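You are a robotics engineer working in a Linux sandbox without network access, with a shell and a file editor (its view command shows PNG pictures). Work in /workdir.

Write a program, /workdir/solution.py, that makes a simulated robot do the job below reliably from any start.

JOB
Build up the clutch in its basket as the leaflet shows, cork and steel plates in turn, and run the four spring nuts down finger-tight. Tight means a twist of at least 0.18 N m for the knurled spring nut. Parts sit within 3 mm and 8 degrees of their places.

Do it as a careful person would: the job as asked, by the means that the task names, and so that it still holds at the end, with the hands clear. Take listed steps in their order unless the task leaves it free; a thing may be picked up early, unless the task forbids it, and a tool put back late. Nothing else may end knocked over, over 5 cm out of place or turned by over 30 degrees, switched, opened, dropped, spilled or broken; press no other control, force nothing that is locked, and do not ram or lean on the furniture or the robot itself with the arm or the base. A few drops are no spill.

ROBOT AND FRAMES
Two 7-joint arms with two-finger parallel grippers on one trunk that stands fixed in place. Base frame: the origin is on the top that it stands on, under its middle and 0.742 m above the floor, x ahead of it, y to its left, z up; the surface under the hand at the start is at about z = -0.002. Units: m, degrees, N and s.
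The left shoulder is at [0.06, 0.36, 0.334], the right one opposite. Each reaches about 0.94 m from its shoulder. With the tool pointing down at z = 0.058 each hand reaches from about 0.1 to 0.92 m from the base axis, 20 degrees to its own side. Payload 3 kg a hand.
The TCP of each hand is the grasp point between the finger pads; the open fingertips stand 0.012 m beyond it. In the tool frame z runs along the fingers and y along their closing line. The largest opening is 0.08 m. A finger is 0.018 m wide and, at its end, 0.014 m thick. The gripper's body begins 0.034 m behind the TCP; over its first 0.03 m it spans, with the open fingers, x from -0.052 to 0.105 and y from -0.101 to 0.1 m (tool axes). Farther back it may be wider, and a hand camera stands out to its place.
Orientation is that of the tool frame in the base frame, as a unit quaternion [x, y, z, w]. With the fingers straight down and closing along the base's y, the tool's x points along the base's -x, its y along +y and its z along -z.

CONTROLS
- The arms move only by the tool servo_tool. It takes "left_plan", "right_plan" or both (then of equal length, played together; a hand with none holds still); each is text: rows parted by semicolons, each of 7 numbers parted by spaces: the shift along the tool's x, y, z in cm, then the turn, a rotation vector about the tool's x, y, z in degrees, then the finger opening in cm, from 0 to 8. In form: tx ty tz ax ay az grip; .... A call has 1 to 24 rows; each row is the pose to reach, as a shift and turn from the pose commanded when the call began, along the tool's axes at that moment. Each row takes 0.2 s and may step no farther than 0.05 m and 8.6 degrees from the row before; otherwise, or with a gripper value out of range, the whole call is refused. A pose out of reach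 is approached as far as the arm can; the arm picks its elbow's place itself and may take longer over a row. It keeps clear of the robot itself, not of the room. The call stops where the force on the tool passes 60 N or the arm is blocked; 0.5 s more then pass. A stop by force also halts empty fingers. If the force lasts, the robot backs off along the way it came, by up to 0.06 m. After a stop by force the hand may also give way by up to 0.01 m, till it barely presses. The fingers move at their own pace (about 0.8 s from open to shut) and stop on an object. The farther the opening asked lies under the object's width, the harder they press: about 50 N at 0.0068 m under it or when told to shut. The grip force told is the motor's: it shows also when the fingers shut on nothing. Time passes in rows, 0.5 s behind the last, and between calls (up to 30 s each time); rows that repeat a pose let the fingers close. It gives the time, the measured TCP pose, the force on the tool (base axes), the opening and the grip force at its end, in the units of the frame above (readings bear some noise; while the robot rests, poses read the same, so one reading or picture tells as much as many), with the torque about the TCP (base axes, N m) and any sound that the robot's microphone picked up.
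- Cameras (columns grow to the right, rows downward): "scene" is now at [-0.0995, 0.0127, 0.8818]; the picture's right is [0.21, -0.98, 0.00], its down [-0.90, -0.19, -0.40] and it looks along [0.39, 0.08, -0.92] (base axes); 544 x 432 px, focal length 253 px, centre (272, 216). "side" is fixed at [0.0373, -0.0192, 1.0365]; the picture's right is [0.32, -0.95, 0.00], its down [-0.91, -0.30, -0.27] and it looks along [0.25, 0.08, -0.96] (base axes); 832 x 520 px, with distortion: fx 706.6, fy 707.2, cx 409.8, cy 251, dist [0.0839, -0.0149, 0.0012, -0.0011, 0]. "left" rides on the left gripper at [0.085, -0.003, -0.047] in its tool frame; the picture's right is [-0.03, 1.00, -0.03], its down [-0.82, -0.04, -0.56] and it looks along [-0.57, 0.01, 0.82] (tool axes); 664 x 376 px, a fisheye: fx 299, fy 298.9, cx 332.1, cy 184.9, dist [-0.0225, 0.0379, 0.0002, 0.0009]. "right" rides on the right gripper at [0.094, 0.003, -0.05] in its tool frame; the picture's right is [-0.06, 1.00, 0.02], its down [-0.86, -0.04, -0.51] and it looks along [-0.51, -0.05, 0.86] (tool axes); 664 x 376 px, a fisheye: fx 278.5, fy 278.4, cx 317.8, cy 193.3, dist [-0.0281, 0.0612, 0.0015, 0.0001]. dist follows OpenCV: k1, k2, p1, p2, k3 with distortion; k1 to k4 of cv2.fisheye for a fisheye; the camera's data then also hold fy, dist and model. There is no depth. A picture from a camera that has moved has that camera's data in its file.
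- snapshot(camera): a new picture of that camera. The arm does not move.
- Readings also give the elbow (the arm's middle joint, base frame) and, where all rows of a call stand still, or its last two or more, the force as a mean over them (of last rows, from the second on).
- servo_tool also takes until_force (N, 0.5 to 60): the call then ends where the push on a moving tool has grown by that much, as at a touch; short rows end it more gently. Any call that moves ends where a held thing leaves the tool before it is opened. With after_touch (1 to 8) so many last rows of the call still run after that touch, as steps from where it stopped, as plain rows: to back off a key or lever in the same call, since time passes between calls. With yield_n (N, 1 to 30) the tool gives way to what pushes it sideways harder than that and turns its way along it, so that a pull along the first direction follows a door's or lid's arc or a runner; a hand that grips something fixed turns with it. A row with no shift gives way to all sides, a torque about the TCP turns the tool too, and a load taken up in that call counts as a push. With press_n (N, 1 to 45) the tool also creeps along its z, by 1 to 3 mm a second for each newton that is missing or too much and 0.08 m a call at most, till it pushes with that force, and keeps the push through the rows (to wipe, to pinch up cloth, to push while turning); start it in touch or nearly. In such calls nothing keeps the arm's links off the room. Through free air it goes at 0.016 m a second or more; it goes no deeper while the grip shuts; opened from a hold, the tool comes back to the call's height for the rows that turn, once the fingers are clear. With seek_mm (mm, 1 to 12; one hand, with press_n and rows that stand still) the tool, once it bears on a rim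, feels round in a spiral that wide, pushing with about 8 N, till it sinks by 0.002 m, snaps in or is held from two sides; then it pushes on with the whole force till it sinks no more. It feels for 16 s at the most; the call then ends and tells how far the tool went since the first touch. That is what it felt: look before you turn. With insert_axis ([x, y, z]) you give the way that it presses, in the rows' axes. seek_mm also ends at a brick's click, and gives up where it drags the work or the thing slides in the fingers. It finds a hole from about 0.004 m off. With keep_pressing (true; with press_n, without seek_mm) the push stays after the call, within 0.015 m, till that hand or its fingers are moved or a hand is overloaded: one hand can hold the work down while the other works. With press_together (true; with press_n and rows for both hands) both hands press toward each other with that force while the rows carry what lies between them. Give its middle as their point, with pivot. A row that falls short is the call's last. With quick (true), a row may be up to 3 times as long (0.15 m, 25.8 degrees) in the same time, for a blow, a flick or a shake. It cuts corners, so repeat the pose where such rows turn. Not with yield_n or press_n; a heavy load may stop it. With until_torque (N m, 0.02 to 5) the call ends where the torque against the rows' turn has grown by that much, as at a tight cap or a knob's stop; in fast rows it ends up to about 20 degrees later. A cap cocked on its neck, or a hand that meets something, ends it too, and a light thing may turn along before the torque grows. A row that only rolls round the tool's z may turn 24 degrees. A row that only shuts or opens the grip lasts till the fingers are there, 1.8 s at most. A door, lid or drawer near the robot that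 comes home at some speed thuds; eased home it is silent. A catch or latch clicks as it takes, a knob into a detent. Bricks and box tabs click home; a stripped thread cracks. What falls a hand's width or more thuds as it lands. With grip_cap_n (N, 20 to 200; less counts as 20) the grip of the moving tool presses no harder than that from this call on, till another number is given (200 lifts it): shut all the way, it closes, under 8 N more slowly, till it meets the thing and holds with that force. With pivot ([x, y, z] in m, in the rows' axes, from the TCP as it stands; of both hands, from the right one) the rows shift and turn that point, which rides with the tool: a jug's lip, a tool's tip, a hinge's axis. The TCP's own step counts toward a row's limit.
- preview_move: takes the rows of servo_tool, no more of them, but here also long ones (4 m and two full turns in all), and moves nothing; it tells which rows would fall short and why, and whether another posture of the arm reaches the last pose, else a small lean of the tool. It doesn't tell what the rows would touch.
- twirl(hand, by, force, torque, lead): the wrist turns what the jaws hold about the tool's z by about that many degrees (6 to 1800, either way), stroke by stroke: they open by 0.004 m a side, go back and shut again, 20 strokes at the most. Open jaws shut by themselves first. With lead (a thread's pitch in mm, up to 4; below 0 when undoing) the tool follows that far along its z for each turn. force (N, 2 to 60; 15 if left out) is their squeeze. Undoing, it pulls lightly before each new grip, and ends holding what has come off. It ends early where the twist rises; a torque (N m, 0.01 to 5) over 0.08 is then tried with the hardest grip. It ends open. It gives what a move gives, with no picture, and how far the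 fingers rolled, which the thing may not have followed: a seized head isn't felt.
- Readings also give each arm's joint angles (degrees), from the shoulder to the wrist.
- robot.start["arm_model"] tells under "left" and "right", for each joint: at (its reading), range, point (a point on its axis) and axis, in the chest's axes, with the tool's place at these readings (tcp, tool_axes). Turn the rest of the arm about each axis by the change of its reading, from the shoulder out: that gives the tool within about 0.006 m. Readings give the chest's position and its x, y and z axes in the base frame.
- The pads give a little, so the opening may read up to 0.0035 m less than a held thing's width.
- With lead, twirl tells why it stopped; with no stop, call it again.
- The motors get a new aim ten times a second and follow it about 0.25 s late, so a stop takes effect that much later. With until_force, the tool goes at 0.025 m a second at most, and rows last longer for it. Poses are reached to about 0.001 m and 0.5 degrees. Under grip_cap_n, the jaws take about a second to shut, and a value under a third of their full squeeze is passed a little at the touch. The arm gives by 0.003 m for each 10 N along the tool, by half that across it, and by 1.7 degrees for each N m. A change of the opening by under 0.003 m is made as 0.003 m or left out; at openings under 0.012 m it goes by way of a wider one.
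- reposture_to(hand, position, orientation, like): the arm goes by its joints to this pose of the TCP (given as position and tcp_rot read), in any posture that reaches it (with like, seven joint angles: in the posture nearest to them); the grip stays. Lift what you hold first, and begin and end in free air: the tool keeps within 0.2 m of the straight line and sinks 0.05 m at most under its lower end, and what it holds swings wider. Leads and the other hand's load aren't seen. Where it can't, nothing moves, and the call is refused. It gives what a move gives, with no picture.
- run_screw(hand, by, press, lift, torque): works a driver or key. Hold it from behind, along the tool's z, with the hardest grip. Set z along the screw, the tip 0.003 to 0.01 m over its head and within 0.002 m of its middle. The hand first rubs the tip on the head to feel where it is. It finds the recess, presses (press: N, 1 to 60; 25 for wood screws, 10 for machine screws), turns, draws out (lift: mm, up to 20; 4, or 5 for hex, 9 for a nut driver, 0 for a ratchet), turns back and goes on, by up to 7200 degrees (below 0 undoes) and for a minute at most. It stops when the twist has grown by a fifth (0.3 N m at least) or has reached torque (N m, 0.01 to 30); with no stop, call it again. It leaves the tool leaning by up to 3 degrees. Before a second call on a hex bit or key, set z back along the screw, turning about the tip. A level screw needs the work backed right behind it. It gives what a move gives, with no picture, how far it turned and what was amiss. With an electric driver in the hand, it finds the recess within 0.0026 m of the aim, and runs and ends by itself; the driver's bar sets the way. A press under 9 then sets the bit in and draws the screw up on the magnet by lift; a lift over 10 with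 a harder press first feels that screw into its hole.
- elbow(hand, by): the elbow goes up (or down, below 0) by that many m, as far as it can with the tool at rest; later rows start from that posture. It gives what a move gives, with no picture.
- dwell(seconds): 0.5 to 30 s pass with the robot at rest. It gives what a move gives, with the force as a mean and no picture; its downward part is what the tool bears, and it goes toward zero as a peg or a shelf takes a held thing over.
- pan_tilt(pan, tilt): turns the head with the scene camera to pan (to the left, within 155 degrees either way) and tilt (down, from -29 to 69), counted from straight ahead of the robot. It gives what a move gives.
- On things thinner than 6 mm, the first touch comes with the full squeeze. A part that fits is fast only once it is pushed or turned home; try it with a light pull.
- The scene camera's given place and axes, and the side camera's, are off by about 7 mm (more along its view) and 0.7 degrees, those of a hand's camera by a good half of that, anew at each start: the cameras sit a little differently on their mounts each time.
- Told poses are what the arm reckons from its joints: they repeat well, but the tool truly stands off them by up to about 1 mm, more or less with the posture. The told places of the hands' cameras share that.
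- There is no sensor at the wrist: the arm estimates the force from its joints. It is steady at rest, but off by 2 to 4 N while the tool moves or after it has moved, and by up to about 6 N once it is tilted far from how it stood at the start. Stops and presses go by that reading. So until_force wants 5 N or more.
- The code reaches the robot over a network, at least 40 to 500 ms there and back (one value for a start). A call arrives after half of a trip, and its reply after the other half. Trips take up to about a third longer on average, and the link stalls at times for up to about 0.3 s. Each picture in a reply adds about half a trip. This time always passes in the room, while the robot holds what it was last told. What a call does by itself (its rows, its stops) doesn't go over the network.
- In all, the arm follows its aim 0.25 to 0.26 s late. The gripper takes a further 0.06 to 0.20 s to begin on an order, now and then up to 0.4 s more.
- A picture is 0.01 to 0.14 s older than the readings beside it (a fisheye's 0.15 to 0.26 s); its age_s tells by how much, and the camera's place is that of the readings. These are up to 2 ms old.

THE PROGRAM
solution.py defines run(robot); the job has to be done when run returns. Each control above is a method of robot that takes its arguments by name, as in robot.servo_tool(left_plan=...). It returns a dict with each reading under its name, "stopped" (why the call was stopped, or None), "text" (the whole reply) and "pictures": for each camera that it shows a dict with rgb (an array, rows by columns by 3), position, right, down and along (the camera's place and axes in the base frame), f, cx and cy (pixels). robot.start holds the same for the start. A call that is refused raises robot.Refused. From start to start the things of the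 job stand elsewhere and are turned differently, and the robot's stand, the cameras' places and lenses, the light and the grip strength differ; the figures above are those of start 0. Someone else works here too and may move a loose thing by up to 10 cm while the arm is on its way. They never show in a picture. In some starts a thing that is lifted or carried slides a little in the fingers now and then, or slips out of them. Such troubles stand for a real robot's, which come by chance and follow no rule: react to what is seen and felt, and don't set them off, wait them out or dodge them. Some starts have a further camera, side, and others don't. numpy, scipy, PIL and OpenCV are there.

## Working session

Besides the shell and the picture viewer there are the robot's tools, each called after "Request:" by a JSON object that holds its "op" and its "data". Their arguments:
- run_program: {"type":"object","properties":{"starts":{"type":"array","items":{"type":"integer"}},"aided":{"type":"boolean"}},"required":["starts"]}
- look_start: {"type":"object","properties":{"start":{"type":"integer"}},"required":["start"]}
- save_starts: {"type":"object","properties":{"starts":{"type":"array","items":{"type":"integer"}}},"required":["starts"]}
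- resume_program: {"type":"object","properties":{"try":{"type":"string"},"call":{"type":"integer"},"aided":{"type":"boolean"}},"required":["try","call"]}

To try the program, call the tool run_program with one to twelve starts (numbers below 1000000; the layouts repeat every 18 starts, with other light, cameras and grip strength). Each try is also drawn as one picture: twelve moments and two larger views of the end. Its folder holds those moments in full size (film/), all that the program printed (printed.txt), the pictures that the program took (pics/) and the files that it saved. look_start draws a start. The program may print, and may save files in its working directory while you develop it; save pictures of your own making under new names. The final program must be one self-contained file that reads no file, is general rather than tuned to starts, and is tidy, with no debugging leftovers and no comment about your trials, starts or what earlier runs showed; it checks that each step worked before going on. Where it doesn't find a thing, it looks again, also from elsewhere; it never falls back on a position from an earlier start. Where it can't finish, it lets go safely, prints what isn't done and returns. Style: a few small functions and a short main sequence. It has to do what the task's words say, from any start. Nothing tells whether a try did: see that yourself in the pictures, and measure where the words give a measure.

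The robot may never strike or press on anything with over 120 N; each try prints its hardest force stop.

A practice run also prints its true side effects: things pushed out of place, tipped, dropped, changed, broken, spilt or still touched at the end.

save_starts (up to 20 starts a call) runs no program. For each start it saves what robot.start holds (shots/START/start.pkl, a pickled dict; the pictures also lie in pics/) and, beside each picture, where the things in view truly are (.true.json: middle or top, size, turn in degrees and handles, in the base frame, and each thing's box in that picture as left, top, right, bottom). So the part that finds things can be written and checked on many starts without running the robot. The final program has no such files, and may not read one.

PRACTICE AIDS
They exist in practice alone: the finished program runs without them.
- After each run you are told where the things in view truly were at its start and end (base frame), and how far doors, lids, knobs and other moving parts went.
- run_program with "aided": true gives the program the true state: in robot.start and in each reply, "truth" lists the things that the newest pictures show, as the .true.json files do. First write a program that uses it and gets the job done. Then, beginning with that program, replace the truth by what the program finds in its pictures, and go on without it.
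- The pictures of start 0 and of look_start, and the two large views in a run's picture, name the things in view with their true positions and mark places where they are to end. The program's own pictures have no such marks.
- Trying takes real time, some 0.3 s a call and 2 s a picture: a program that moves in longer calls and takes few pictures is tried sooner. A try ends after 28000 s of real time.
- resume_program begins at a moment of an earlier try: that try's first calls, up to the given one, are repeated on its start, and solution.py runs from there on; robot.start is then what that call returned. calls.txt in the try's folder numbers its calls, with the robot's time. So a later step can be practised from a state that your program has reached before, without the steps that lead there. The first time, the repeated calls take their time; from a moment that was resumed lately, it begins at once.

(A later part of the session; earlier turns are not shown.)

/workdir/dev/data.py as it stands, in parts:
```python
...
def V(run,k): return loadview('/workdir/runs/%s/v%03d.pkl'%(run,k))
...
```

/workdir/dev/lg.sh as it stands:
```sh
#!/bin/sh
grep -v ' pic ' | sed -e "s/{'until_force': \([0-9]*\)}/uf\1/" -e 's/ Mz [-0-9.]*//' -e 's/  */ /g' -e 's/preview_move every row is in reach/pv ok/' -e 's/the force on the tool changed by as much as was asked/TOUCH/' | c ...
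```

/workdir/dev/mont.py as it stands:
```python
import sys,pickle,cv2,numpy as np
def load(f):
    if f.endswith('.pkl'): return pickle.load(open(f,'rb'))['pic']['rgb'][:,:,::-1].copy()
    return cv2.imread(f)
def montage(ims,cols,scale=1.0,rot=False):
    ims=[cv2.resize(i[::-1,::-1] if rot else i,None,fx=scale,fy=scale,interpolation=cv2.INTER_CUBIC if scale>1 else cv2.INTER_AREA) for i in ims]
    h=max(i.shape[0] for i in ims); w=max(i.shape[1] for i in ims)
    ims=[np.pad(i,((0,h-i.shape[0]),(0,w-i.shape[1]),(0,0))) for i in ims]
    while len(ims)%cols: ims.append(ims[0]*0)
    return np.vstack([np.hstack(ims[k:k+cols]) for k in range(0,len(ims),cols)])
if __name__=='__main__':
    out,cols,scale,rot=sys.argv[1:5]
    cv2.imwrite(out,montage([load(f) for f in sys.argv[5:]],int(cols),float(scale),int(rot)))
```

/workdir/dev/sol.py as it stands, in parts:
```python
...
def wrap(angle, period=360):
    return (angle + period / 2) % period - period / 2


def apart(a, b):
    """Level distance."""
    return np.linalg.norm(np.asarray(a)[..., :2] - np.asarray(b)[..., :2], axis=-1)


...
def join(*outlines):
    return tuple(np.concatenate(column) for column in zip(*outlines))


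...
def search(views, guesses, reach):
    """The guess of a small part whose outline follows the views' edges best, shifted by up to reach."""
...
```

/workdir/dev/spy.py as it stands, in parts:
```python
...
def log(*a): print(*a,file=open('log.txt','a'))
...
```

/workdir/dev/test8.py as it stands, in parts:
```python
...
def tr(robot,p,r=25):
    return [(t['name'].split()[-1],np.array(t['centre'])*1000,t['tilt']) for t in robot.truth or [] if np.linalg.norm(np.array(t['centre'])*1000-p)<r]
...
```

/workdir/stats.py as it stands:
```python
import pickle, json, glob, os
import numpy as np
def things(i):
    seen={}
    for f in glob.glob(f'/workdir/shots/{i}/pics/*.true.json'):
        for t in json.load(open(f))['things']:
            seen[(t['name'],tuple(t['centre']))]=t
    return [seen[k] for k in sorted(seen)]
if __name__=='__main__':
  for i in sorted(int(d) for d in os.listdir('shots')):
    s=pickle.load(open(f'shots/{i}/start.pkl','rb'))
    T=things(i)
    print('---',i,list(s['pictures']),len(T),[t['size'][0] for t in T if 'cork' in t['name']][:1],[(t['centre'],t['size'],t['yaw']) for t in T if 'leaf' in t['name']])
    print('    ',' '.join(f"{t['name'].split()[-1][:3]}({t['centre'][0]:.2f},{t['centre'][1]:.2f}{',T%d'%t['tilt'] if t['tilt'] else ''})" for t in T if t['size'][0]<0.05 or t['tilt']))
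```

Request:
{"op": "run_program", "data": {"starts": [3,5,6,8,9,11,13,14,16,22,30,19], "aided": true}}

```text
start 3: the program ran to its end; ended at 2628 s after 1057 calls; force stops 0; side effects: none; picture: runs/023_start3/film.png
truly, at the start (base frame, m): cork-lined plate middle [0.267, 0.243, 0.018], turned -79.0 degrees; toothed steel plate middle [0.28, -0.247, 0.017], turned -86.0 degrees; cork-lined plate middle [0.25, 0.388, 0.018], turned -79.0 degrees; toothed steel plate middle [0.438, -0.235, 0.017], turned -79.0 degrees; cork-lined plate middle [0.387, 0.389, 0.018], turned -86.0 degrees; pressure plate middle [0.422, 0.231, 0.025], turned -76.0 degrees; brass thrust button middle [0.418, -0.017, 0.008], turned -113.0 degrees; clutch spring middle [0.283, -0.11, 0.024], turned 62.0 degrees; clutch spring middle [0.201, -0.172, 0.008], turned -70.0 degrees; clutch spring middle [0.394, 0.099, 0.008], turned -134.0 degrees; clutch spring middle [0.525, -0.228, 0.008], turned 40.0 degrees; knurled spring nut middle [0.21, -0.003, 0.003], turned -122.0 degrees; knurled spring nut middle [0.466, -0.1, 0.019], turned -23.0 degrees; knurled spring nut middle [0.485, -0.31, 0.003], turned -115.0 degrees; knurled spring nut middle [0.346, 0.034, 0.003], turned -63.0 degrees; clutch pack leaflet middle [0.61, 0.054, 0.134], turned -87.0 degrees
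truly, at the end (base frame, m): cork-lined plate middle [0.268, 0.065, 0.028], turned -176.0 degrees; toothed steel plate middle [0.269, 0.065, 0.03], turned -118.0 degrees; cork-lined plate middle [0.269, 0.066, 0.033], turned 93.0 degrees; toothed steel plate middle [0.27, 0.065, 0.036], turned -116.0 degrees; cork-lined plate middle [0.268, 0.065, 0.038], turned -132.0 degrees; pressure plate middle [0.269, 0.066, 0.049], turned -176.0 degrees; brass thrust button middle [0.268, 0.066, 0.057], turned -153.0 degrees; clutch spring middle [0.238, 0.063, 0.055], turned 78.0 degrees; clutch spring middle [0.267, 0.096, 0.055], turned -82.0 degrees; clutch spring middle [0.298, 0.068, 0.055], turned -132.0 degrees; clutch spring middle [0.27, 0.035, 0.055], turned 29.0 degrees; knurled spring nut middle [0.239, 0.063, 0.072], turned 143.0 degrees; knurled spring nut middle [0.267, 0.095, 0.072], turned -90.0 degrees; knurled spring nut middle [0.271, 0.036, 0.072], turned -168.0 degrees; knurled spring nut middle [0.299, 0.067, 0.072], turned -6.0 degrees
2 troubles

start 5: the program ran to its end; ended at 2603 s after 1096 calls; force stops 0; side effects: none; picture: runs/023_start5/film.png
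truly, at the start (base frame, m): cork-lined plate middle [0.257, 0.152, 0.018], turned -89.0 degrees; toothed steel plate middle [0.314, -0.328, 0.017], turned -87.0 degrees; cork-lined plate middle [0.262, 0.286, 0.018], turned -92.0 degrees; toothed steel plate middle [0.439, -0.317, 0.017], turned -87.0 degrees; cork-lined plate middle [0.381, 0.281, 0.018], turned -87.0 degrees; pressure plate middle [0.402, 0.138, 0.025], turned -82.0 degrees; brass thrust button middle [0.224, -0.212, 0.007], turned -150.0 degrees; clutch spring middle [0.53, -0.256, 0.007], turned 115.0 degrees; clutch spring middle [0.533, -0.358, 0.007], turned 154.0 degrees; clutch spring middle [0.434, -0.077, 0.007], turned -149.0 degrees; clutch spring middle [0.471, -0.129, 0.022], turned 46.0 degrees; knurled spring nut middle [0.246, 0.039, 0.003], turned -95.0 degrees; knurled spring nut middle [0.368, 0.046, 0.003], turned 93.0 degrees; knurled spring nut middle [0.44, 0.018, 0.003], turned 119.0 degrees; knurled spring nut middle [0.376, -0.003, 0.003], turned -42.0 degrees; clutch pack leaflet middle [0.619, 0.004, 0.128], turned -86.0 degrees
truly, at the end (base frame, m): cork-lined plate middle [0.293, -0.019, 0.026], turned -41.0 degrees; toothed steel plate middle [0.293, -0.019, 0.028], turned -27.0 degrees; cork-lined plate middle [0.293, -0.019, 0.031], turned -177.0 degrees; toothed steel plate middle [0.293, -0.018, 0.033], turned -86.0 degrees; cork-lined plate middle [0.293, -0.018, 0.036], turned 139.0 degrees; pressure plate middle [0.293, -0.018, 0.046], turned -177.0 degrees; brass thrust button middle [0.293, -0.018, 0.053], turned -25.0 degrees; clutch spring middle [0.291, 0.01, 0.051], turned -166.0 degrees; clutch spring middle [0.294, -0.046, 0.051], turned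 -113.0 degrees; clutch spring middle [0.321, -0.017, 0.051], turned -155.0 degrees; clutch spring middle [0.266, -0.021, 0.051], turned -10.0 degrees; knurled spring nut middle [0.171, 0.055, 0.003], turned 174.0 degrees; knurled spring nut middle [0.368, 0.046, 0.003], turned 93.0 degrees; knurled spring nut middle [0.44, 0.018, 0.003], turned 119.0 degrees; knurled spring nut middle [0.321, -0.017, 0.067], turned 178.0 degrees
Stopped: the nut does not come tight. Not done: spring nut, spring nut, spring nut, spring nut.
8 troubles

start 6: the program ran to its end; ended at 2218 s after 1172 calls; force stops 0; side effects: none; picture: runs/023_start6/film.png
truly, at the start (base frame, m): cork-lined plate middle [0.296, 0.17, 0.014], turned -82.0 degrees; toothed steel plate middle [0.289, -0.314, 0.013], turned -83.0 degrees; cork-lined plate middle [0.308, 0.312, 0.014], turned -90.0 degrees; toothed steel plate middle [0.464, -0.314, 0.013], turned -85.0 degrees; cork-lined plate middle [0.439, 0.304, 0.014], turned -93.0 degrees; pressure plate middle [0.428, 0.165, 0.021], turned -97.0 degrees; brass thrust button middle [0.461, -0.057, 0.004], turned 60.0 degrees; clutch spring middle [0.403, -0.175, 0.02], turned -167.0 degrees; clutch spring middle [0.215, -0.095, 0.004], turned 5.0 degrees; clutch spring middle [0.341, -0.088, 0.004], turned -150.0 degrees; clutch spring middle [0.307, -0.134, 0.02], turned 56.0 degrees; knurled spring nut middle [0.227, 0.021, -0.001], turned 157.0 degrees; knurled spring nut middle [0.462, 0.035, -0.001], turned 94.0 degrees; knurled spring nut middle [0.191, 0.062, -0.001], turned -170.0 degrees; knurled spring nut middle [0.207, -0.152, -0.001], turned 77.0 degrees; clutch pack leaflet middle [0.641, 0.012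, 0.134], turned -89.0 degrees
truly, at the end (base frame, m): cork-lined plate middle [0.304, -0.002, 0.023], turned 136.0 degrees; toothed steel plate middle [0.303, -0.002, 0.026], turned 1.0 degrees; cork-lined plate middle [0.303, -0.002, 0.029], turned 136.0 degrees; toothed steel plate middle [0.303, -0.003, 0.031], turned -58.0 degrees; cork-lined plate middle [0.304, -0.002, 0.034], turned -134.0 degrees; pressure plate middle [0.304, -0.002, 0.045], turned -179.0 degrees; brass thrust button middle [0.304, -0.002, 0.052], turned -29.0 degrees; clutch spring middle [0.304, -0.031, 0.051], turned -136.0 degrees; clutch spring middle [0.274, -0.003, 0.051], turned -11.0 degrees; clutch spring middle [0.332, -0.001, 0.051], turned -74.0 degrees; clutch spring middle [0.303, 0.028, 0.051], turned 12.0 degrees; knurled spring nut middle [0.227, 0.021, -0.001], turned 157.0 degrees; knurled spring nut middle [0.462, 0.035, -0.001], turned 94.0 degrees; knurled spring nut middle [0.191, 0.062, -0.001], turned -170.0 degrees; knurled spring nut middle [0.207, -0.152, -0.001], turned 77.0 degrees
Stopped: stopped in row 1 (left hand): the force on the tool changed by as much as was asked; the commanded pose now lies on the row's line, as far along as the tool got. Not done: spring nut, spring nut, spring nut, spring nut.
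7 troubles

start 8: the program ran to its end; ended at 2112 s after 956 calls; force stops 0; side effects: none; picture: runs/023_start8/film.png
truly, at the start (base frame, m): cork-lined plate middle [0.278, 0.178, 0.018], turned -83.0 degrees; toothed steel plate middle [0.242, -0.292, 0.017], turned -95.0 degrees; cork-lined plate middle [0.307, 0.337, 0.018], turned -97.0 degrees; toothed steel plate middle [0.376, -0.284, 0.017], turned -99.0 degrees; cork-lined plate middle [0.438, 0.316, 0.018], turned -103.0 degrees; pressure plate middle [0.455, 0.167, 0.025], turned -102.0 degrees; brass thrust button middle [0.462, -0.097, 0.008], turned -25.0 degrees; clutch spring middle [0.469, -0.247, 0.008], turned 117.0 degrees; clutch spring middle [0.337, -0.379, 0.008], turned -15.0 degrees; clutch spring middle [0.391, 0.018, 0.008], turned -106.0 degrees; clutch spring middle [0.379, 0.055, 0.008], turned 46.0 degrees; knurled spring nut middle [0.372, -0.059, 0.003], turned -32.0 degrees; knurled spring nut middle [0.318, -0.21, 0.003], turned -110.0 degrees; knurled spring nut middle [0.166, 0.102, 0.003], turned 30.0 degrees; knurled spring nut middle [0.197, 0.023, 0.003], turned -4.0 degrees; clutch pack leaflet middle [0.602, -0.018, 0.12], turned -100.0 degrees
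truly, at the end (base frame, m): cork-lined plate middle [0.28, 0.024, 0.027], turned -52.0 degrees; toothed steel plate middle [0.28, 0.023, 0.03], turned -67.0 degrees; cork-lined plate middle [0.28, 0.024, 0.032], turned 83.0 degrees; toothed steel plate middle [0.28, 0.023, 0.035], turned 114.0 degrees; cork-lined plate middle [0.281, 0.023, 0.038], turned -141.0 degrees; pressure plate middle [0.28, 0.023, 0.048], turned 173.0 degrees; brass thrust button middle [0.28, 0.022, 0.056], turned -2.0 degrees; clutch spring middle [0.276, -0.006, 0.054], turned -160.0 degrees; clutch spring middle [0.284, 0.052, 0.054], turned 113.0 degrees; clutch spring middle [0.309, 0.02, 0.054], turned -143.0 degrees; clutch spring middle [0.251, 0.027, 0.054], turned 114.0 degrees; knurled spring nut middle [0.309, 0.02, 0.071], turned 180.0 degrees; knurled spring nut middle [0.283, 0.053, 0.071], turned 75.0 degrees; knurled spring nut middle [0.276, -0.006, 0.071], turned -148.0 degrees; knurled spring nut middle [0.251, 0.027, 0.071], turned -100.0 degrees
1 troubles

start 9: the program ran to its end; ended at 2505 s after 893 calls; force stops 5, the hardest at 181 N; side effects: none; picture: runs/023_start9/film.png
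truly, at the start (base frame, m): cork-lined plate middle [0.31, 0.205, 0.02], turned -83.0 degrees; toothed steel plate middle [0.294, -0.287, 0.02], turned -88.0 degrees; cork-lined plate middle [0.289, 0.335, 0.02], turned -97.0 degrees; toothed steel plate middle [0.445, -0.294, 0.02], turned -92.0 degrees; cork-lined plate middle [0.442, 0.339, 0.02], turned -85.0 degrees; pressure plate middle [0.446, 0.191, 0.027], turned -90.0 degrees; brass thrust button middle [0.224, -0.113, 0.01], turned 33.0 degrees; clutch spring middle [0.474, 0.052, 0.01], turned 160.0 degrees; clutch spring middle [0.257, -0.035, 0.01], turned -63.0 degrees; clutch spring middle [0.175, -0.187, 0.01], turned 97.0 degrees; clutch spring middle [0.2, -0.009, 0.01], turned 127.0 degrees; knurled spring nut middle [0.169, -0.056, 0.005], turned -5.0 degrees; knurled spring nut middle [0.429, -0.114, 0.02], turned 123.0 degrees; knurled spring nut middle [0.53, -0.205, 0.005], turned -106.0 degrees; knurled spring nut middle [0.171, -0.151, 0.005], turned 1.0 degrees; clutch pack leaflet middle [0.631, 0.018, 0.124], turned -91.0 degrees
truly, at the end (base frame, m): cork-lined plate middle [0.305, 0.025, 0.028], turned 178.0 degrees; toothed steel plate middle [0.304, 0.025, 0.031], turned -92.0 degrees; cork-lined plate middle [0.305, 0.025, 0.033], turned -46.0 degrees; toothed steel plate middle [0.304, 0.025, 0.036], turned -61.0 degrees; cork-lined plate middle [0.305, 0.025, 0.038], turned -137.0 degrees; pressure plate middle [0.304, 0.025, 0.048], turned -93.0 degrees; brass thrust button middle [0.304, 0.025, 0.055], turned 76.0 degrees; clutch spring middle [0.303, -0.004, 0.054], turned -142.0 degrees; clutch spring middle [0.276, 0.026, 0.054], turned -29.0 degrees; clutch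 spring middle [0.305, 0.052, 0.054], turned 125.0 degrees; clutch spring middle [0.332, 0.024, 0.054], turned 50.0 degrees; knurled spring nut middle [0.277, 0.025, 0.069], turned 164.0 degrees; knurled spring nut middle [0.429, -0.114, 0.02], turned 123.0 degrees; knurled spring nut middle [0.53, -0.205, 0.005], turned -106.0 degrees; knurled spring nut middle [0.171, -0.151, 0.005], turned 1.0 degrees
Stopped: the nut does not come tight. Not done: spring nut, spring nut, spring nut, spring nut.
7 troubles

start 11: the program ran to its end; ended at 1390 s after 919 calls; force stops 3, the hardest at 96 N; side effects: none; picture: runs/023_start11/film.png
truly, at the start (base frame, m): cork-lined plate middle [0.245, 0.264, 0.02], turned -87.0 degrees; toothed steel plate middle [0.276, -0.233, 0.019], turned -92.0 degrees; cork-lined plate middle [0.232, 0.401, 0.02], turned -72.0 degrees; toothed steel plate middle [0.42, -0.23, 0.019], turned -88.0 degrees; cork-lined plate middle [0.386, 0.381, 0.02], turned -77.0 degrees; pressure plate middle [0.382, 0.247, 0.026], turned -79.0 degrees; brass thrust button middle [0.493, -0.205, 0.009], turned -20.0 degrees; clutch spring middle [0.271, -0.114, 0.024], turned 152.0 degrees; clutch spring middle [0.231, 0.003, 0.009], turned 67.0 degrees; clutch spring middle [0.163, -0.001, 0.009], turned -70.0 degrees; clutch spring middle [0.383, 0.164, 0.009], turned -168.0 degrees; knurled spring nut middle [0.272, -0.147, 0.005], turned -74.0 degrees; knurled spring nut middle [0.409, -0.068, 0.019], turned -1.0 degrees; knurled spring nut middle [0.176, -0.1, 0.005], turned 157.0 degrees; knurled spring nut middle [0.351, 0.013, 0.005], turned -84.0 degrees; clutch pack leaflet middle [0.604, 0.105, 0.141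], turned -89.0 degrees
truly, at the end (base frame, m): cork-lined plate middle [0.27, 0.077, 0.027], turned -178.0 degrees; toothed steel plate middle [0.271, 0.077, 0.03], turned 33.0 degrees; cork-lined plate middle [0.27, 0.078, 0.037], turned -88.0 degrees; toothed steel plate middle [0.27, 0.077, 0.035], turned -117.0 degrees; cork-lined plate middle [0.27, 0.077, 0.032], turned -178.0 degrees; pressure plate middle [0.27, 0.078, 0.047], turned -178.0 degrees; brass thrust button middle [0.27, 0.078, 0.054], turned 27.0 degrees; clutch spring middle [0.271, -0.114, 0.024], turned 152.0 degrees; clutch spring middle [0.231, 0.003, 0.009], turned 67.0 degrees; clutch spring middle [0.163, -0.001, 0.009], turned -70.0 degrees; clutch spring middle [0.383, 0.164, 0.009], turned -168.0 degrees; knurled spring nut middle [0.272, -0.147, 0.005], turned -74.0 degrees; knurled spring nut middle [0.409, -0.068, 0.019], turned -1.0 degrees; knurled spring nut middle [0.176, -0.1, 0.005], turned 157.0 degrees; knurled spring nut middle [0.268, -0.001, 0.005], turned -92.0 degrees
Stopped: the right hand cannot get there. Not done: thrust button, spring, spring, spring, spring, spring nut, spring nut, spring nut, spring nut.
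14 troubles

start 13: the program ran to its end; ended at 2529 s after 1243 calls; force stops 0; side effects: none; picture: runs/023_start13/film.png
truly, at the start (base frame, m): cork-lined plate middle [0.267, 0.249, 0.013], turned -96.0 degrees; toothed steel plate middle [0.252, -0.231, 0.012], turned -109.0 degrees; cork-lined plate middle [0.271, 0.403, 0.013], turned -77.0 degrees; toothed steel plate middle [0.383, -0.229, 0.012], turned -81.0 degrees; cork-lined plate middle [0.414, 0.381, 0.013], turned -95.0 degrees; pressure plate middle [0.397, 0.26, 0.02], turned -106.0 degrees; brass thrust button middle [0.315, -0.152, 0.003], turned 13.0 degrees; clutch spring middle [0.135, -0.041, 0.003], turned 73.0 degrees; clutch spring middle [0.155, 0.032, 0.003], turned -135.0 degrees; clutch spring middle [0.208, -0.006, 0.003], turned -34.0 degrees; clutch spring middle [0.45, 0.073, 0.003], turned 49.0 degrees; knurled spring nut middle [0.274, -0.083, 0.013], turned -101.0 degrees; knurled spring nut middle [0.385, -0.06, 0.013], turned -171.0 degrees; knurled spring nut middle [0.191, 0.053, -0.002], turned -11.0 degrees; knurled spring nut middle [0.433, 0.117, -0.002], turned 62.0 degrees; clutch pack leaflet middle [0.58, 0.078, 0.121], turned -94.0 degrees
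truly, at the end (base frame, m): cork-lined plate middle [0.264, 0.085, 0.021], turned -47.0 degrees; toothed steel plate middle [0.264, 0.085, 0.024], turned -63.0 degrees; cork-lined plate middle [0.263, 0.085, 0.027], turned -137.0 degrees; toothed steel plate middle [0.263, 0.084, 0.029], turned -123.0 degrees; cork-lined plate middle [0.263, 0.085, 0.032], turned -48.0 degrees; pressure plate middle [0.264, 0.085, 0.042], turned 177.0 degrees; brass thrust button middle [0.264, 0.085, 0.049], turned -35.0 degrees; clutch spring middle [0.262, 0.056, 0.047], turned 86.0 degrees; clutch spring middle [0.292, 0.083, 0.047], turned -124.0 degrees; clutch spring middle [0.235, 0.085, 0.047], turned -38.0 degrees; clutch spring middle [0.265, 0.113, 0.047], turned 135.0 degrees; knurled spring nut middle [0.292, 0.084, 0.064], turned -100.0 degrees; knurled spring nut middle [0.264, 0.114, 0.064], turned 99.0 degrees; knurled spring nut middle [0.235, 0.086, 0.064], turned -145.0 degrees; knurled spring nut middle [0.262, 0.056, 0.064], turned 135.0 degrees
4 troubles

start 14: the program ran to its end; ended at 2539 s after 1521 calls; force stops 0; side effects: none; picture: runs/023_start14/film.png
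truly, at the start (base frame, m): cork-lined plate middle [0.331, 0.3, 0.015], turned -95.0 degrees; toothed steel plate middle [0.294, -0.188, 0.014], turned -105.0 degrees; cork-lined plate middle [0.336, 0.442, 0.015], turned -95.0 degrees; toothed steel plate middle [0.422, -0.195, 0.014], turned -86.0 degrees; cork-lined plate middle [0.478, 0.413, 0.015], turned -81.0 degrees; pressure plate middle [0.478, 0.279, 0.022], turned -101.0 degrees; brass thrust button middle [0.208, 0.201, 0.005], turned 173.0 degrees; clutch spring middle [0.336, -0.055, 0.021], turned 162.0 degrees; clutch spring middle [0.453, 0.045, 0.005], turned 153.0 degrees; clutch spring middle [0.246, -0.26, 0.005], turned -107.0 degrees; clutch spring middle [0.168, -0.035, 0.005], turned -30.0 degrees; knurled spring nut middle [0.414, -0.282, 0.0], turned 174.0 degrees; knurled spring nut middle [0.427, 0.089, 0.0], turned -133.0 degrees; knurled spring nut middle [0.274, 0.066, 0.0], turned 137.0 degrees; knurled spring nut middle [0.515, -0.141, 0.0], turned 120.0 degrees; clutch pack leaflet middle [0.63, 0.105, 0.118], turned -96.0 degrees
truly, at the end (base frame, m): cork-lined plate middle [0.319, 0.126, 0.025], turned 130.0 degrees; toothed steel plate middle [0.319, 0.127, 0.027], turned -155.0 degrees; cork-lined plate middle [0.319, 0.127, 0.03], turned 130.0 degrees; toothed steel plate middle [0.32, 0.127, 0.033], turned -125.0 degrees; cork-lined plate middle [0.319, 0.127, 0.035], turned -140.0 degrees; pressure plate middle [0.32, 0.127, 0.046], turned 175.0 degrees; brass thrust button middle [0.319, 0.126, 0.054], turned 138.0 degrees; clutch spring middle [0.349, 0.124, 0.052], turned 158.0 degrees; clutch spring middle [0.29, 0.129, 0.052], turned -167.0 degrees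; clutch spring middle [0.322, 0.156, 0.052], turned -125.0 degrees; clutch spring middle [0.317, 0.097, 0.052], turned -95.0 degrees; knurled spring nut middle [0.414, -0.282, 0.0], turned 174.0 degrees; knurled spring nut middle [0.427, 0.089, 0.0], turned -133.0 degrees; knurled spring nut middle [0.274, 0.066, 0.0], turned 137.0 degrees; knurled spring nut middle [0.515, -0.141, 0.0], turned 120.0 degrees
Stopped: stopped in row 1 (right hand): the force on the tool changed by as much as was asked; the commanded pose now lies on the row's line, as far along as the tool got. Not done: spring nut, spring nut, spring nut, spring nut.
11 troubles

start 16: the program ran to its end; ended at 2248 s after 947 calls; force stops 0; side effects: none; picture: runs/023_start16/film.png
truly, at the start (base frame, m): cork-lined plate middle [0.311, 0.19, 0.015], turned -89.0 degrees; toothed steel plate middle [0.294, -0.279, 0.014], turned -114.0 degrees; cork-lined plate middle [0.31, 0.333, 0.015], turned -107.0 degrees; toothed steel plate middle [0.405, -0.287, 0.014], turned -89.0 degrees; cork-lined plate middle [0.487, 0.343, 0.015], turned -91.0 degrees; pressure plate middle [0.466, 0.171, 0.022], turned -96.0 degrees; brass thrust button middle [0.371, -0.062, 0.005], turned -69.0 degrees; clutch spring middle [0.486, 0.066, 0.005], turned 82.0 degrees; clutch spring middle [0.355, -0.135, 0.02], turned 160.0 degrees; clutch spring middle [0.369, -0.027, 0.005], turned -122.0 degrees; clutch spring middle [0.247, 0.11, 0.005], turned 172.0 degrees; knurled spring nut middle [0.541, -0.216, 0.0], turned 155.0 degrees; knurled spring nut middle [0.298, -0.172, 0.015], turned -40.0 degrees; knurled spring nut middle [0.171, -0.124, 0.0], turned 124.0 degrees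; knurled spring nut middle [0.2, 0.079, 0.0], turned -41.0 degrees; clutch pack leaflet middle [0.626, 0.007, 0.12], turned -95.0 degrees
truly, at the end (base frame, m): cork-lined plate middle [0.312, 0.034, 0.023], turned -50.0 degrees; toothed steel plate middle [0.312, 0.034, 0.026], turned -65.0 degrees; cork-lined plate middle [0.312, 0.034, 0.028], turned -50.0 degrees; toothed steel plate middle [0.312, 0.033, 0.031], turned -35.0 degrees; cork-lined plate middle [0.312, 0.034, 0.033], turned -140.0 degrees; pressure plate middle [0.312, 0.033, 0.043], turned 175.0 degrees; brass thrust button middle [0.312, 0.034, 0.051], turned -26.0 degrees; clutch spring middle [0.315, 0.061, 0.049], turned 152.0 degrees; clutch spring middle [0.31, 0.005, 0.049], turned 125.0 degrees; clutch spring middle [0.284, 0.035, 0.049], turned 174.0 degrees; clutch spring middle [0.34, 0.031, 0.049], turned 165.0 degrees; knurled spring nut middle [0.315, 0.062, 0.065], turned 108.0 degrees; knurled spring nut middle [0.34, 0.032, 0.065], turned -36.0 degrees; knurled spring nut middle [0.31, 0.006, 0.065], turned 75.0 degrees; knurled spring nut middle [0.284, 0.036, 0.065], turned 168.0 degrees
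1 troubles

start 22: the program ran to its end; ended at 2351 s after 963 calls; force stops 1, the hardest at 60 N; side effects: none; picture: runs/023_start22/film.png
truly, at the start (base frame, m): cork-lined plate middle [0.301, 0.194, 0.017], turned -90.0 degrees; toothed steel plate middle [0.242, -0.297, 0.016], turned -92.0 degrees; cork-lined plate middle [0.305, 0.344, 0.017], turned -102.0 degrees; toothed steel plate middle [0.399, -0.316, 0.016], turned -109.0 degrees; cork-lined plate middle [0.445, 0.293, 0.017], turned -101.0 degrees; pressure plate middle [0.436, 0.174, 0.024], turned -101.0 degrees; brass thrust button middle [0.412, 0.026, 0.007], turned 7.0 degrees; clutch spring middle [0.243, -0.377, 0.007], turned -22.0 degrees; clutch spring middle [0.388, -0.229, 0.004], turned -14.0 degrees; clutch spring middle [0.287, -0.086, 0.007], turned -81.0 degrees; clutch spring middle [0.178, -0.049, 0.007], turned 180.0 degrees; knurled spring nut middle [0.163, -0.2, 0.002], turned -137.0 degrees; knurled spring nut middle [0.136, -0.16, 0.002], turned 74.0 degrees; knurled spring nut middle [0.155, 0.097, 0.002], turned 162.0 degrees; knurled spring nut middle [0.146, -0.003, 0.002], turned -6.0 degrees; clutch pack leaflet middle [0.604, -0.051, 0.135], turned -98.0 degrees
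truly, at the end (base frame, m): cork-lined plate middle [0.284, 0.01, 0.025], turned -97.0 degrees; toothed steel plate middle [0.283, 0.01, 0.028], turned -7.0 degrees; cork-lined plate middle [0.283, 0.01, 0.035], turned 82.0 degrees; toothed steel plate middle [0.284, 0.01, 0.033], turned 23.0 degrees; cork-lined plate middle [0.284, 0.011, 0.03], turned 173.0 degrees; pressure plate middle [0.283, 0.011, 0.045], turned 173.0 degrees; brass thrust button middle [0.283, 0.011, 0.053], turned -28.0 degrees; clutch spring middle [0.287, 0.038, 0.051], turned 46.0 degrees; clutch spring middle [0.28, -0.017, 0.051], turned -80.0 degrees; clutch spring middle [0.256, 0.013, 0.051], turned -88.0 degrees; clutch spring middle [0.311, 0.006, 0.051], turned 89.0 degrees; knurled spring nut middle [0.287, 0.038, 0.067], turned 46.0 degrees; knurled spring nut middle [0.28, -0.017, 0.067], turned -104.0 degrees; knurled spring nut middle [0.311, 0.007, 0.067], turned -127.0 degrees; knurled spring nut middle [0.256, 0.014, 0.067], turned -118.0 degrees
1 troubles

start 30: the program ran to its end; ended at 2766 s after 1689 calls; force stops 1, the hardest at 60 N; side effects: none; picture: runs/023_start30/film.png
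truly, at the start (base frame, m): cork-lined plate middle [0.271, 0.201, 0.019], turned -92.0 degrees; toothed steel plate middle [0.273, -0.274, 0.018], turned -75.0 degrees; cork-lined plate middle [0.312, 0.352, 0.019], turned -103.0 degrees; toothed steel plate middle [0.433, -0.28, 0.018], turned -90.0 degrees; cork-lined plate middle [0.438, 0.347, 0.019], turned -90.0 degrees; pressure plate middle [0.433, 0.199, 0.026], turned -86.0 degrees; brass thrust button middle [0.32, -0.118, 0.025], turned -131.0 degrees; clutch spring middle [0.193, 0.023, 0.009], turned -37.0 degrees; clutch spring middle [0.413, -0.114, 0.025], turned -99.0 degrees; clutch spring middle [0.219, 0.099, 0.006], turned 60.0 degrees; clutch spring middle [0.259, -0.041, 0.009], turned 168.0 degrees; knurled spring nut middle [0.445, -0.047, 0.004], turned -13.0 degrees; knurled spring nut middle [0.433, -0.359, 0.004], turned -113.0 degrees; knurled spring nut middle [0.204, -0.044, 0.004], turned -114.0 degrees; clutch pack leaflet middle [0.614, -0.001, 0.126], turned -90.0 degrees; large gear middle [0.388, -0.461, 0.008], turned -125.0 degrees
truly, at the end (base frame, m): cork-lined plate middle [0.296, 0.033, 0.029], turned -45.0 degrees; toothed steel plate middle [0.296, 0.033, 0.031], turned -121.0 degrees; cork-lined plate middle [0.296, 0.033, 0.034], turned -90.0 degrees; toothed steel plate middle [0.296, 0.033, 0.037], turned -31.0 degrees; cork-lined plate middle [0.296, 0.033, 0.04], turned -135.0 degrees; pressure plate middle [0.296, 0.033, 0.05], turned 180.0 degrees; brass thrust button middle [0.297, 0.033, 0.058], turned -162.0 degrees; clutch spring middle [0.326, 0.032, 0.056], turned 7.0 degrees; clutch spring middle [0.296, 0.063, 0.056], turned -40.0 degrees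; clutch spring middle [0.295, 0.003, 0.056], turned 61.0 degrees; clutch spring middle [0.266, 0.033, 0.056], turned -55.0 degrees; knurled spring nut middle [0.445, -0.047, 0.004], turned -13.0 degrees; knurled spring nut middle [0.282, 0.11, 0.004], turned -9.0 degrees; knurled spring nut middle [0.433, -0.359, 0.004], turned -113.0 degrees; knurled spring nut middle [0.204, -0.044, 0.004], turned -114.0 degrees
Stopped: stopped in row 1 (left hand): the force on the tool passed its limit at 60 N (the readings are from after the stop); the commanded pose is now the measured one. Not done: spring nut, spring nut, spring nut, spring nut.
10 troubles

start 19: the program ran to its end; ended at 2526 s after 1325 calls; force stops 0; side effects: none; picture: runs/023_start19/film.png
truly, at the start (base frame, m): cork-lined plate middle [0.242, 0.199, 0.019], turned -83.0 degrees; toothed steel plate middle [0.275, -0.298, 0.018], turned -84.0 degrees; cork-lined plate middle [0.243, 0.337, 0.019], turned -96.0 degrees; toothed steel plate middle [0.429, -0.289, 0.018], turned -94.0 degrees; cork-lined plate middle [0.368, 0.335, 0.019], turned -87.0 degrees; pressure plate middle [0.385, 0.188, 0.026], turned -78.0 degrees; brass thrust button middle [0.438, -0.045, 0.009], turned 11.0 degrees; clutch spring middle [0.342, 0.043, 0.009], turned 75.0 degrees; clutch spring middle [0.396, 0.112, 0.009], turned -18.0 degrees; clutch spring middle [0.294, -0.146, 0.024], turned -11.0 degrees; knurled spring nut middle [0.419, -0.019, 0.004], turned 53.0 degrees; knurled spring nut middle [0.331, -0.071, 0.004], turned -32.0 degrees; knurled spring nut middle [0.514, -0.233, 0.004], turned 133.0 degrees; knurled spring nut middle [0.22, -0.074, 0.004], turned 179.0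 degrees; clutch pack leaflet middle [0.579, 0.094, 0.122], turned -87.0 degrees; large gear middle [0.413, -0.516, 0.008], turned -91.0 degrees
truly, at the end (base frame, m): cork-lined plate middle [0.261, 0.015, 0.027], turned 138.0 degrees; toothed steel plate middle [0.261, 0.015, 0.03], turned -87.0 degrees; cork-lined plate middle [0.261, 0.015, 0.032], turned -133.0 degrees; toothed steel plate middle [0.261, 0.015, 0.035], turned -57.0 degrees; cork-lined plate middle [0.259, 0.022, 0.045], turned 60.0 degrees; pressure plate middle [0.368, 0.335, 0.026], turned 139.0 degrees; brass thrust button middle [0.438, -0.045, 0.009], turned 11.0 degrees; clutch spring middle [0.342, 0.043, 0.009], turned 75.0 degrees; clutch spring middle [0.404, 0.073, 0.009], turned -33.0 degrees; clutch spring middle [0.294, -0.146, 0.024], turned -11.0 degrees; clutch spring middle [0.154, -0.119, 0.009], turned 170.0 degrees; knurled spring nut middle [0.419, -0.019, 0.004], turned 53.0 degrees; knurled spring nut middle [0.331, -0.071, 0.004], turned -32.0 degrees; knurled spring nut middle [0.514, -0.233, 0.004], turned 133.0 degrees; knurled spring nut middle [0.22, -0.074, 0.004], turned 179.0 degrees
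Stopped: the pressure plate does not go in. Not done: pressure plate, thrust button, spring, spring, spring, spring, spring nut, spring nut, spring nut, spring nut.
10 troubles
```

```bash
cd /workdir
cat > dev/tr.sh <<'E'
#!/bin/sh
# troubles by start: tr.sh RUNNUMBER
for d in /workdir/runs/$1_*; do echo "$(basename $d | cut -c5-): $(awk '/^=====/{s=$2} /^TROUBLE/{$1=""; print s":"$0}' $d/log.txt | sed -e 's/stopped in row [0-9]* (\(.\)[a-z]* hand): the force on the tool changed.*/TOUCH\1/' -e 's/stopped in row.*limit at \([0-9]*\) N.*/LIMIT\1/' -e 's/: the /:/' -e 's/something is in the way.*/inway/' | cut -c1-40 | uniq -c | sed -e 's/^ *1 //' -e 's/^ *\([0-9]*\) /\1x/' | tr '\n' ';')"; done
E
sh dev/tr.sh 023
cat > dev/tw.py <<'E'
import re,glob,sys
for d in sorted(glob.glob('/workdir/runs/%s*'%sys.argv[1])):
    s=d.split('_')[-1]
    for l in open(d+'/log.txt'):
        if l.startswith('=====') and 'nut' in l: s+='\n  '
        if ' twirl ' in l: z=float(re.search(r'\} \[(.*?)\]',l)[1].split()[2])
        if 'fingers rolled' in l:
            st=re.search(r"'stopped': (.*?), 'time",l)[1]; st='-' if st=='None' else 'OK' if 'torque asked' in st else 'slip'+re.search(r'about (\S+)',st)[1] if 'about' in st else st[:70]
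            s+=' %d@%.1f%s'%(float(re.search(r"rolled': (\S+),",l)[1]),z,st)
        if 'until_torque' in l: s+=' | h%s Mz%s F%s%s'%(re.search(r' h(\S+)',l)[1],*re.search(r'Mz (\S+) w\S+ (\S+)',l).groups(),' STOP' if 'asked' in l or 'torque' in l[60:] else '')
        if 'TWIST' in l: s+=' T'+l.split()[1]+';'
    if '\n' in s: print(s)
E
python3 dev/tw.py 023
```

```text
start11: 1:steel plate slipped out;2: TOUCHl;2: LIMIT72;2: LIMIT96;2: LIMIT84;2:cork plate slipped out;3:steel plate slipped out;7x6:right hand cannot get there;
start13: 2x11: inway;11: TOUCHr;11:spring nut has moved;
start14: 1:steel plate has slid in the fingers;2:cork plate has slid in the fingers;2:cork plate slipped out;10:spring has moved;2x11: inway;11: TOUCHr;11: inway;11: TOUCHr;11: inway;11: TOUCHr;
start16: 5:pressure plate slipped out;
start19: 4:cork plate slipped out;4: TOUCHl;4:cork plate slipped out;5:pressure plate does not go in;5:pressure plate slipped out;5:pressure plate has slid in the fingers;4x5:pressure plate does not go in;
start22: 13:spring nut slipped out;
start3: 0:cork plate slipped out;5:pressure plate slipped out;
start30: 3x9:spring cannot be turned upright;6x11: TOUCHl;11: LIMIT60;
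start5: 5:pressure plate is not on its seat;2x11: inway;11:spring nut has slid in the fingers;4x11:nut does not come tight;
start6: 11: inway;6x11: TOUCHl;
start8: 5:pressure plate slipped out;
start9: 7x11:nut does not come tight;
start13
   1150@77.5- 610@76.0OK | h157.6 Mz0.02 F55.0 STOP T0.08;
   1140@77.5- 635@76.4OK | h154.8 Mz0.06 F55.1 STOP T0.05;
   1150@77.5- 667@75.5OK | h76.5 Mz-0.18 F54.9 STOP T0.16;
   1150@77.5- 657@76.4OK | h40.5 Mz0.31 F54.8 T0.40;
start14
  
start16
   1020@81.2- 900@77.4- 610@75.4OK | h130.5 Mz0.12 F35.9 T0.10;
   1140@79.5- 900@75.4- 466@73.2OK | h177.8 Mz-0.19 F36.0 STOP T0.22;
   1100@79.2- 900@76.9- 568@75.7OK | h-93.5 Mz-0.07 F36.3 STOP T0.11;
   1060@79.8- 900@77.3- 594@75.4OK | h75.8 Mz-0.22 F35.9 STOP T0.14;
start22
   1100@80.4- 852@78.0OK | h169.0 Mz0.02 F32.4 STOP T0.08;
   1150@80.6- 815@78.5OK | h155.5 Mz-0.08 F32.6 STOP T0.08;
   1100@80.6- 851@78.5OK | h-96.5 Mz0.01 F33.2 STOP T0.09;
   1090@80.0- 852@76.6OK | h-103.2 Mz-0.38 F33.1 STOP T0.35;
start3
   1050@87.7- 940@85.0- 249@84.0OK | h-90.6 Mz0.05 F60.3 STOP T0.12;
   1070@87.9- 900@85.1- 300@84.4OK | h50.1 Mz0.15 F59.5 T0.09;
   1150@85.4- 900@83.1- 234@82.6OK | h164.7 Mz-0.02 F59.7 STOP T0.00;
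   1070@87.1- 900@84.8- 312@84.2OK | h88.5 Mz-0.02 F60.0 STOP T0.00;
start30
  
start5
   1090@79.7- 900@76.6- 720@76.3- | h92.3 Mz-0.14 F43.1 STOP T0.16; 880@79.5- 720@79.3- 720@78.9- | h60.2 Mz-0.03 F42.8 T0.01; 970@78.9- 720@79.1- 720@79.8- | h120.3 Mz0.08 F42.8 T0.14; 910@79.3- 721@78.9- 720@78.9- | h59.9 Mz-0.24 F43.1 T0.02;
start6
  
start8
   1060@84.1- 867@80.8OK | h65.8 Mz0.03 F32.7 STOP T0.16;
   1060@85.0- 900@83.3- 11@82.9OK | h86.5 Mz0.31 F32.9 STOP T0.10;
   1060@84.7- 900@82.7- 11@82.8OK | h78.6 Mz0.09 F33.1 STOP T0.24;
   1150@83.4- 826@80.9OK | h167.0 Mz0.06 F33.1 STOP T0.10;
start9
   1090@80.9- 900@78.3- 831@82.0- | h-92.8 Mz-0.09 F33.0 STOP T0.06; 910@86.2- 0@88.2'the jaws are shut, and hold nothing' | h-129.9 Mz-0.01 F33.1 T0.05; 910@83.3- 720@85.4- 86@89.9'the force on the tool passed its limit at 181 N (the readings are fro | h-139.9 Mz0.22 F33.1 T0.12; 738@82.5- 770@84.6- 141@89.6'the force on the tool passed its limit at 91 N (the readings are from | h-108.0 Mz-0.13 F33.0 STOP T0.11; 910@83.8- 671@88.9'the force on the tool passed its limit at 63 N (the readings are from | h-139.8 Mz0.13 F32.9 T0.08; 841@82.1- 802@90.5'the force on the tool passed its limit at 128 N (the readings are fro | h-139.8 Mz0.14 F33.1 T0.09; 920@82.3- 720@84.6- 595@88.3'the force on the tool passed its limit at 147 N (the readings are fro | h-139.8 Mz0.24 F33.1 T0.13;
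```

```bash
cd /workdir; python3 - <<'E'
import re,glob
for d in sorted(glob.glob('runs/023*')):
    L=[l for l in open(d+'/log.txt') if ' servo ' in l]
    n=0
    for i,l in enumerate(L):
        if 'until_torque' in l and n<4:
            n+=1
            print(d[14:],' | '.join('h%s Mz%s'%re.search(r' h(\S+).* Mz (\S+)',x).groups() for x in L[i-2:i+2]),re.search(r' F (\[.*?\])',l)[1],l.split('] ')[-1][:70].strip() if n==1 else 'STOP' if 'torque' in l[60:] else '')
E
grep -A1 " twirl " runs/023_start9/log.txt | grep -v '^--\|fingers rolled' | head -9 | sed -e 's/{.by[^}]*}//' | sh dev/lg.sh 150
```

```text
13 h-179.9 Mz0.01 | h-179.9 Mz0.09 | h157.6 Mz0.02 | h157.7 Mz0.1 [-0.9, 0.5, 1.5] the torque grew by the amount asked
13 h169.9 Mz0.01 | h170.0 Mz0.03 | h154.8 Mz0.06 | h154.8 Mz0.11 [0.9, -0.3, 1.6] STOP
13 h80.2 Mz0.03 | h80.2 Mz-0.09 | h76.5 Mz-0.18 | h77.1 Mz-0.02 [-0.3, -0.5, 1.9] STOP
13 h80.2 Mz-0.01 | h79.8 Mz0.09 | h40.5 Mz0.31 | h39.9 Mz-0.09 [0.9, 0.5, 0.3] 
16 h170.0 Mz-0.03 | h170.0 Mz0.0 | h130.5 Mz0.12 | h129.9 Mz0.02 [-1.6, -3.4, 3.8] 
16 h-179.7 Mz-0.04 | h-179.7 Mz0.03 | h177.8 Mz-0.19 | h178.4 Mz0.03 [0.5, -1.8, -1.1] STOP
16 h-90.3 Mz-0.05 | h-90.3 Mz-0.16 | h-93.5 Mz-0.07 | h-93.0 Mz0.04 [-0.7, 0.3, -0.8] STOP
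16 h79.9 Mz-0.11 | h79.9 Mz-0.14 | h75.8 Mz-0.22 | h76.4 Mz-0.08 [-0.8, -1.6, -0.5] STOP
22 h-179.9 Mz0.0 | h-179.9 Mz0.01 | h169.0 Mz0.02 | h169.2 Mz0.1 [0.6, 0.6, -0.5] the torque grew by the amount asked
22 h160.1 Mz0.06 | h159.7 Mz-0.04 | h155.5 Mz-0.08 | h155.6 Mz0.0 [1.3, -0.8, 1.4] STOP
22 h-89.8 Mz0.06 | h-90.0 Mz0.11 | h-96.5 Mz0.01 | h-96.0 Mz0.1 [-0.2, 0.6, 1.2] STOP
22 h-99.7 Mz-0.1 | h-100.2 Mz-0.1 | h-103.2 Mz-0.38 | h-102.5 Mz-0.03 [2.3, 0.0, 0.5] STOP
3 h-70.3 Mz0.3 | h-70.3 Mz0.3 | h-90.6 Mz0.05 | h-90.5 Mz0.17 [1.2, -1.3, -1.4] the torque grew by the amount asked
3 h90.0 Mz-0.02 | h90.1 Mz0.08 | h50.1 Mz0.15 | h50.1 Mz0.06 [-1.5, -2.8, 4.6] 
3 h-179.9 Mz0.07 | h-179.9 Mz-0.05 | h164.7 Mz-0.02 | h164.7 Mz-0.02 [-0.6, -0.5, 0.0] STOP
3 h89.8 Mz0.04 | h89.8 Mz-0.07 | h88.5 Mz-0.02 | h88.7 Mz-0.02 [-2.0, -1.2, -0.1] STOP
5 h99.7 Mz-0.2 | h99.7 Mz-0.21 | h92.3 Mz-0.14 | h92.9 Mz0.02 [-0.4, -2.1, 2.1] the torque grew by the amount asked
5 h100.1 Mz0.0 | h100.1 Mz-0.05 | h60.2 Mz-0.03 | h60.2 Mz-0.02 [1.3, -2.0, 1.3] 
5 h160.0 Mz0.18 | h160.0 Mz0.21 | h120.3 Mz0.08 | h120.2 Mz-0.06 [-0.2, -0.7, 1.0] 
5 h99.8 Mz0.08 | h99.8 Mz-0.01 | h59.9 Mz-0.24 | h59.9 Mz-0.22 [0.5, -0.6, 1.5] 
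8 h79.9 Mz0.28 | h79.9 Mz0.22 | h65.8 Mz0.03 | h66.3 Mz0.19 [0.3, 2.5, 0.9] the torque grew by the amount asked
8 h90.0 Mz0.31 | h90.0 Mz0.41 | h86.5 Mz0.31 | h87.1 Mz0.41 [1.7, 1.4, 1.3] STOP
8 h80.0 Mz0.26 | h80.0 Mz0.33 | h78.6 Mz0.09 | h79.3 Mz0.33 [-0.4, 0.2, -0.7] STOP
8 h170.1 Mz0.28 | h170.1 Mz0.26 | h167.0 Mz0.06 | h167.5 Mz0.16 [-1.6, 0.9, 0.4] STOP
9 h-89.9 Mz-0.07 | h-89.9 Mz-0.08 | h-92.8 Mz-0.09 | h-92.8 Mz-0.03 [1.2, 0.2, 4.3] the torque grew by the amount asked
9 h-89.8 Mz0.18 | h-89.8 Mz0.24 | h-129.9 Mz-0.01 | h-129.9 Mz-0.06 [1.1, 0.3, 6.7] 
9 h-99.8 Mz0.11 | h-99.8 Mz0.09 | h-139.9 Mz0.22 | h-140.0 Mz0.1 [1.6, 0.6, 3.6] 
9 h-100.0 Mz-0.07 | h-100.0 Mz-0.01 | h-108.0 Mz-0.13 | h-107.8 Mz-0.02 [1.3, -1.1, 3.9] STOP
 #587 t1110 twirl l [276.2 25.6 80.9] h68.9 [-0.06 -0.32] F [-0.6, 0.1, 2.2] w25.2 0.0 [ -16 23 63 152 -52 27 -197] 
 #588 t1174 twirl l [276.7 25.7 78.3] h68.2 [ 0.58 -0.85] F [0.9, -0.3, 1.7] w25.5 0.0 [ -18 27 65 151 -59 30 -193] 
 #589 t1254 twirl l [276.9 25.6 82. ] h-162.5 [0.24 1.43] F [0.9, 0.6, 2.2] w24.8 0.0 [ 6 12 45 154 -32 19 -82] 
 #634 t1384 twirl l [275.3 27.1 86.2] h69.4 [0.22 0.29] F [1.3, 0.8, 1.8] w25.2 0.0 [ -19 22 66 153 -51 26 -197] 
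 #635 t1387 twirl l [276.1 27.9 88.2] h69.3 [0.22 0.29] F [1.2, 1.1, 1.1] w0.0 24.4 [ -20 22 66 153 -51 26 -198] the jaws are shut, and hold nothing 
 #679 t1520 twirl l [277.3 25.7 83.3] h69.8 [0.06 0.32] F [1.8, 0.0, 2.6] w25.2 0.1 [ -17 23 64 152 -52 26 -197] 
 #680 t1581 twirl l [277.4 28. 85.4] h70.1 [0.21 0.7 ] F [0.3, -2.2, 3.4] w25.2 0.1 [ -24 28 69 152 -59 31 -192] 
 #681 t1598 twirl l [278.1 25.9 89.9] h134.6 [-0.48 0.33] F [-0.2, 1.5, 5.4] w0.0 24.9 [ -16 19 64 154 -44 24 -138] the force on the tool passed its l
 #726 t1735 twirl l [275.8 26.5 82.5] h122.8 [0.16 0.05] F [1.5, 0.4, 0.6] w25.2 0.0 [ -9 18 58 154 -43 22 -150] 
```

```bash
cd /workdir/dev; cat > t25.py <<'E'
from data import *
import sol,os
for d in sorted(glob.glob('/workdir/runs/'+sys.argv[1]+'*')):
    run=os.path.basename(d); L=open(d+'/log.txt').readlines(); pic=0; out=[]
    for i,l in enumerate(L):
        m=re.search(r'#\d+ pic (\d+)',l)
        if m: pic=int(m[1])
        if 'until_torque' in l:
            p=np.array(re.search(r'\} \[(.*?)\]',l)[1].split(),float)
            try: a,b=[[t for t in V(run,k).truth if 'nut' in t['name'] and sol.apart(np.array(t['centre'])*1000,p)<5][0] for k in (pic,pic+1)]
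            except Exception: out.append('?'); continue
            out.append('%s z%.1f y%d%+d'%('STOP' if 'grew' in l else 'slip',a['centre'][2]*1000,a['yaw'],sol.wrap(b['yaw']-a['yaw'])))
    if out: print(run,'; '.join(out))
print(a)
E
python3 t25.py 023
```

```text
023_start13 STOP z64.0 y-141-4; STOP z64.0 y-90-10; STOP z64.0 y135+0; ?
023_start16 slip z65.0 y-173-19; STOP z65.0 y-34-2; STOP z65.0 y76-1; ?
023_start22 STOP z67.0 y-109-9; STOP z67.0 y-124-3; STOP z67.0 y-98-6; ?
023_start3 STOP z72.0 y4-10; slip z72.0 y152-9; STOP z72.0 y-79-11; ?
023_start5 STOP z67.0 y-154+0; slip z67.0 y-167-1; slip z67.0 y-176+0; ?
023_start8 STOP z71.0 y-86-14; STOP z71.0 y180+0; STOP z71.0 y-148+0; ?
023_start9 STOP z69.0 y-168+0; slip z69.0 y-172+0; slip z69.0 y-178-1; STOP z69.0 y175+0; slip z69.0 y172-1; slip z69.0 y168+0; ?
{'name': 'knurled spring nut', 'centre': [0.277, 0.025, 0.069], 'size': [0.018, 0.018, 0.011], 'yaw': 168.0, 'tilt': 0, 'foot_top_z': [0.064, 0.075]}
```

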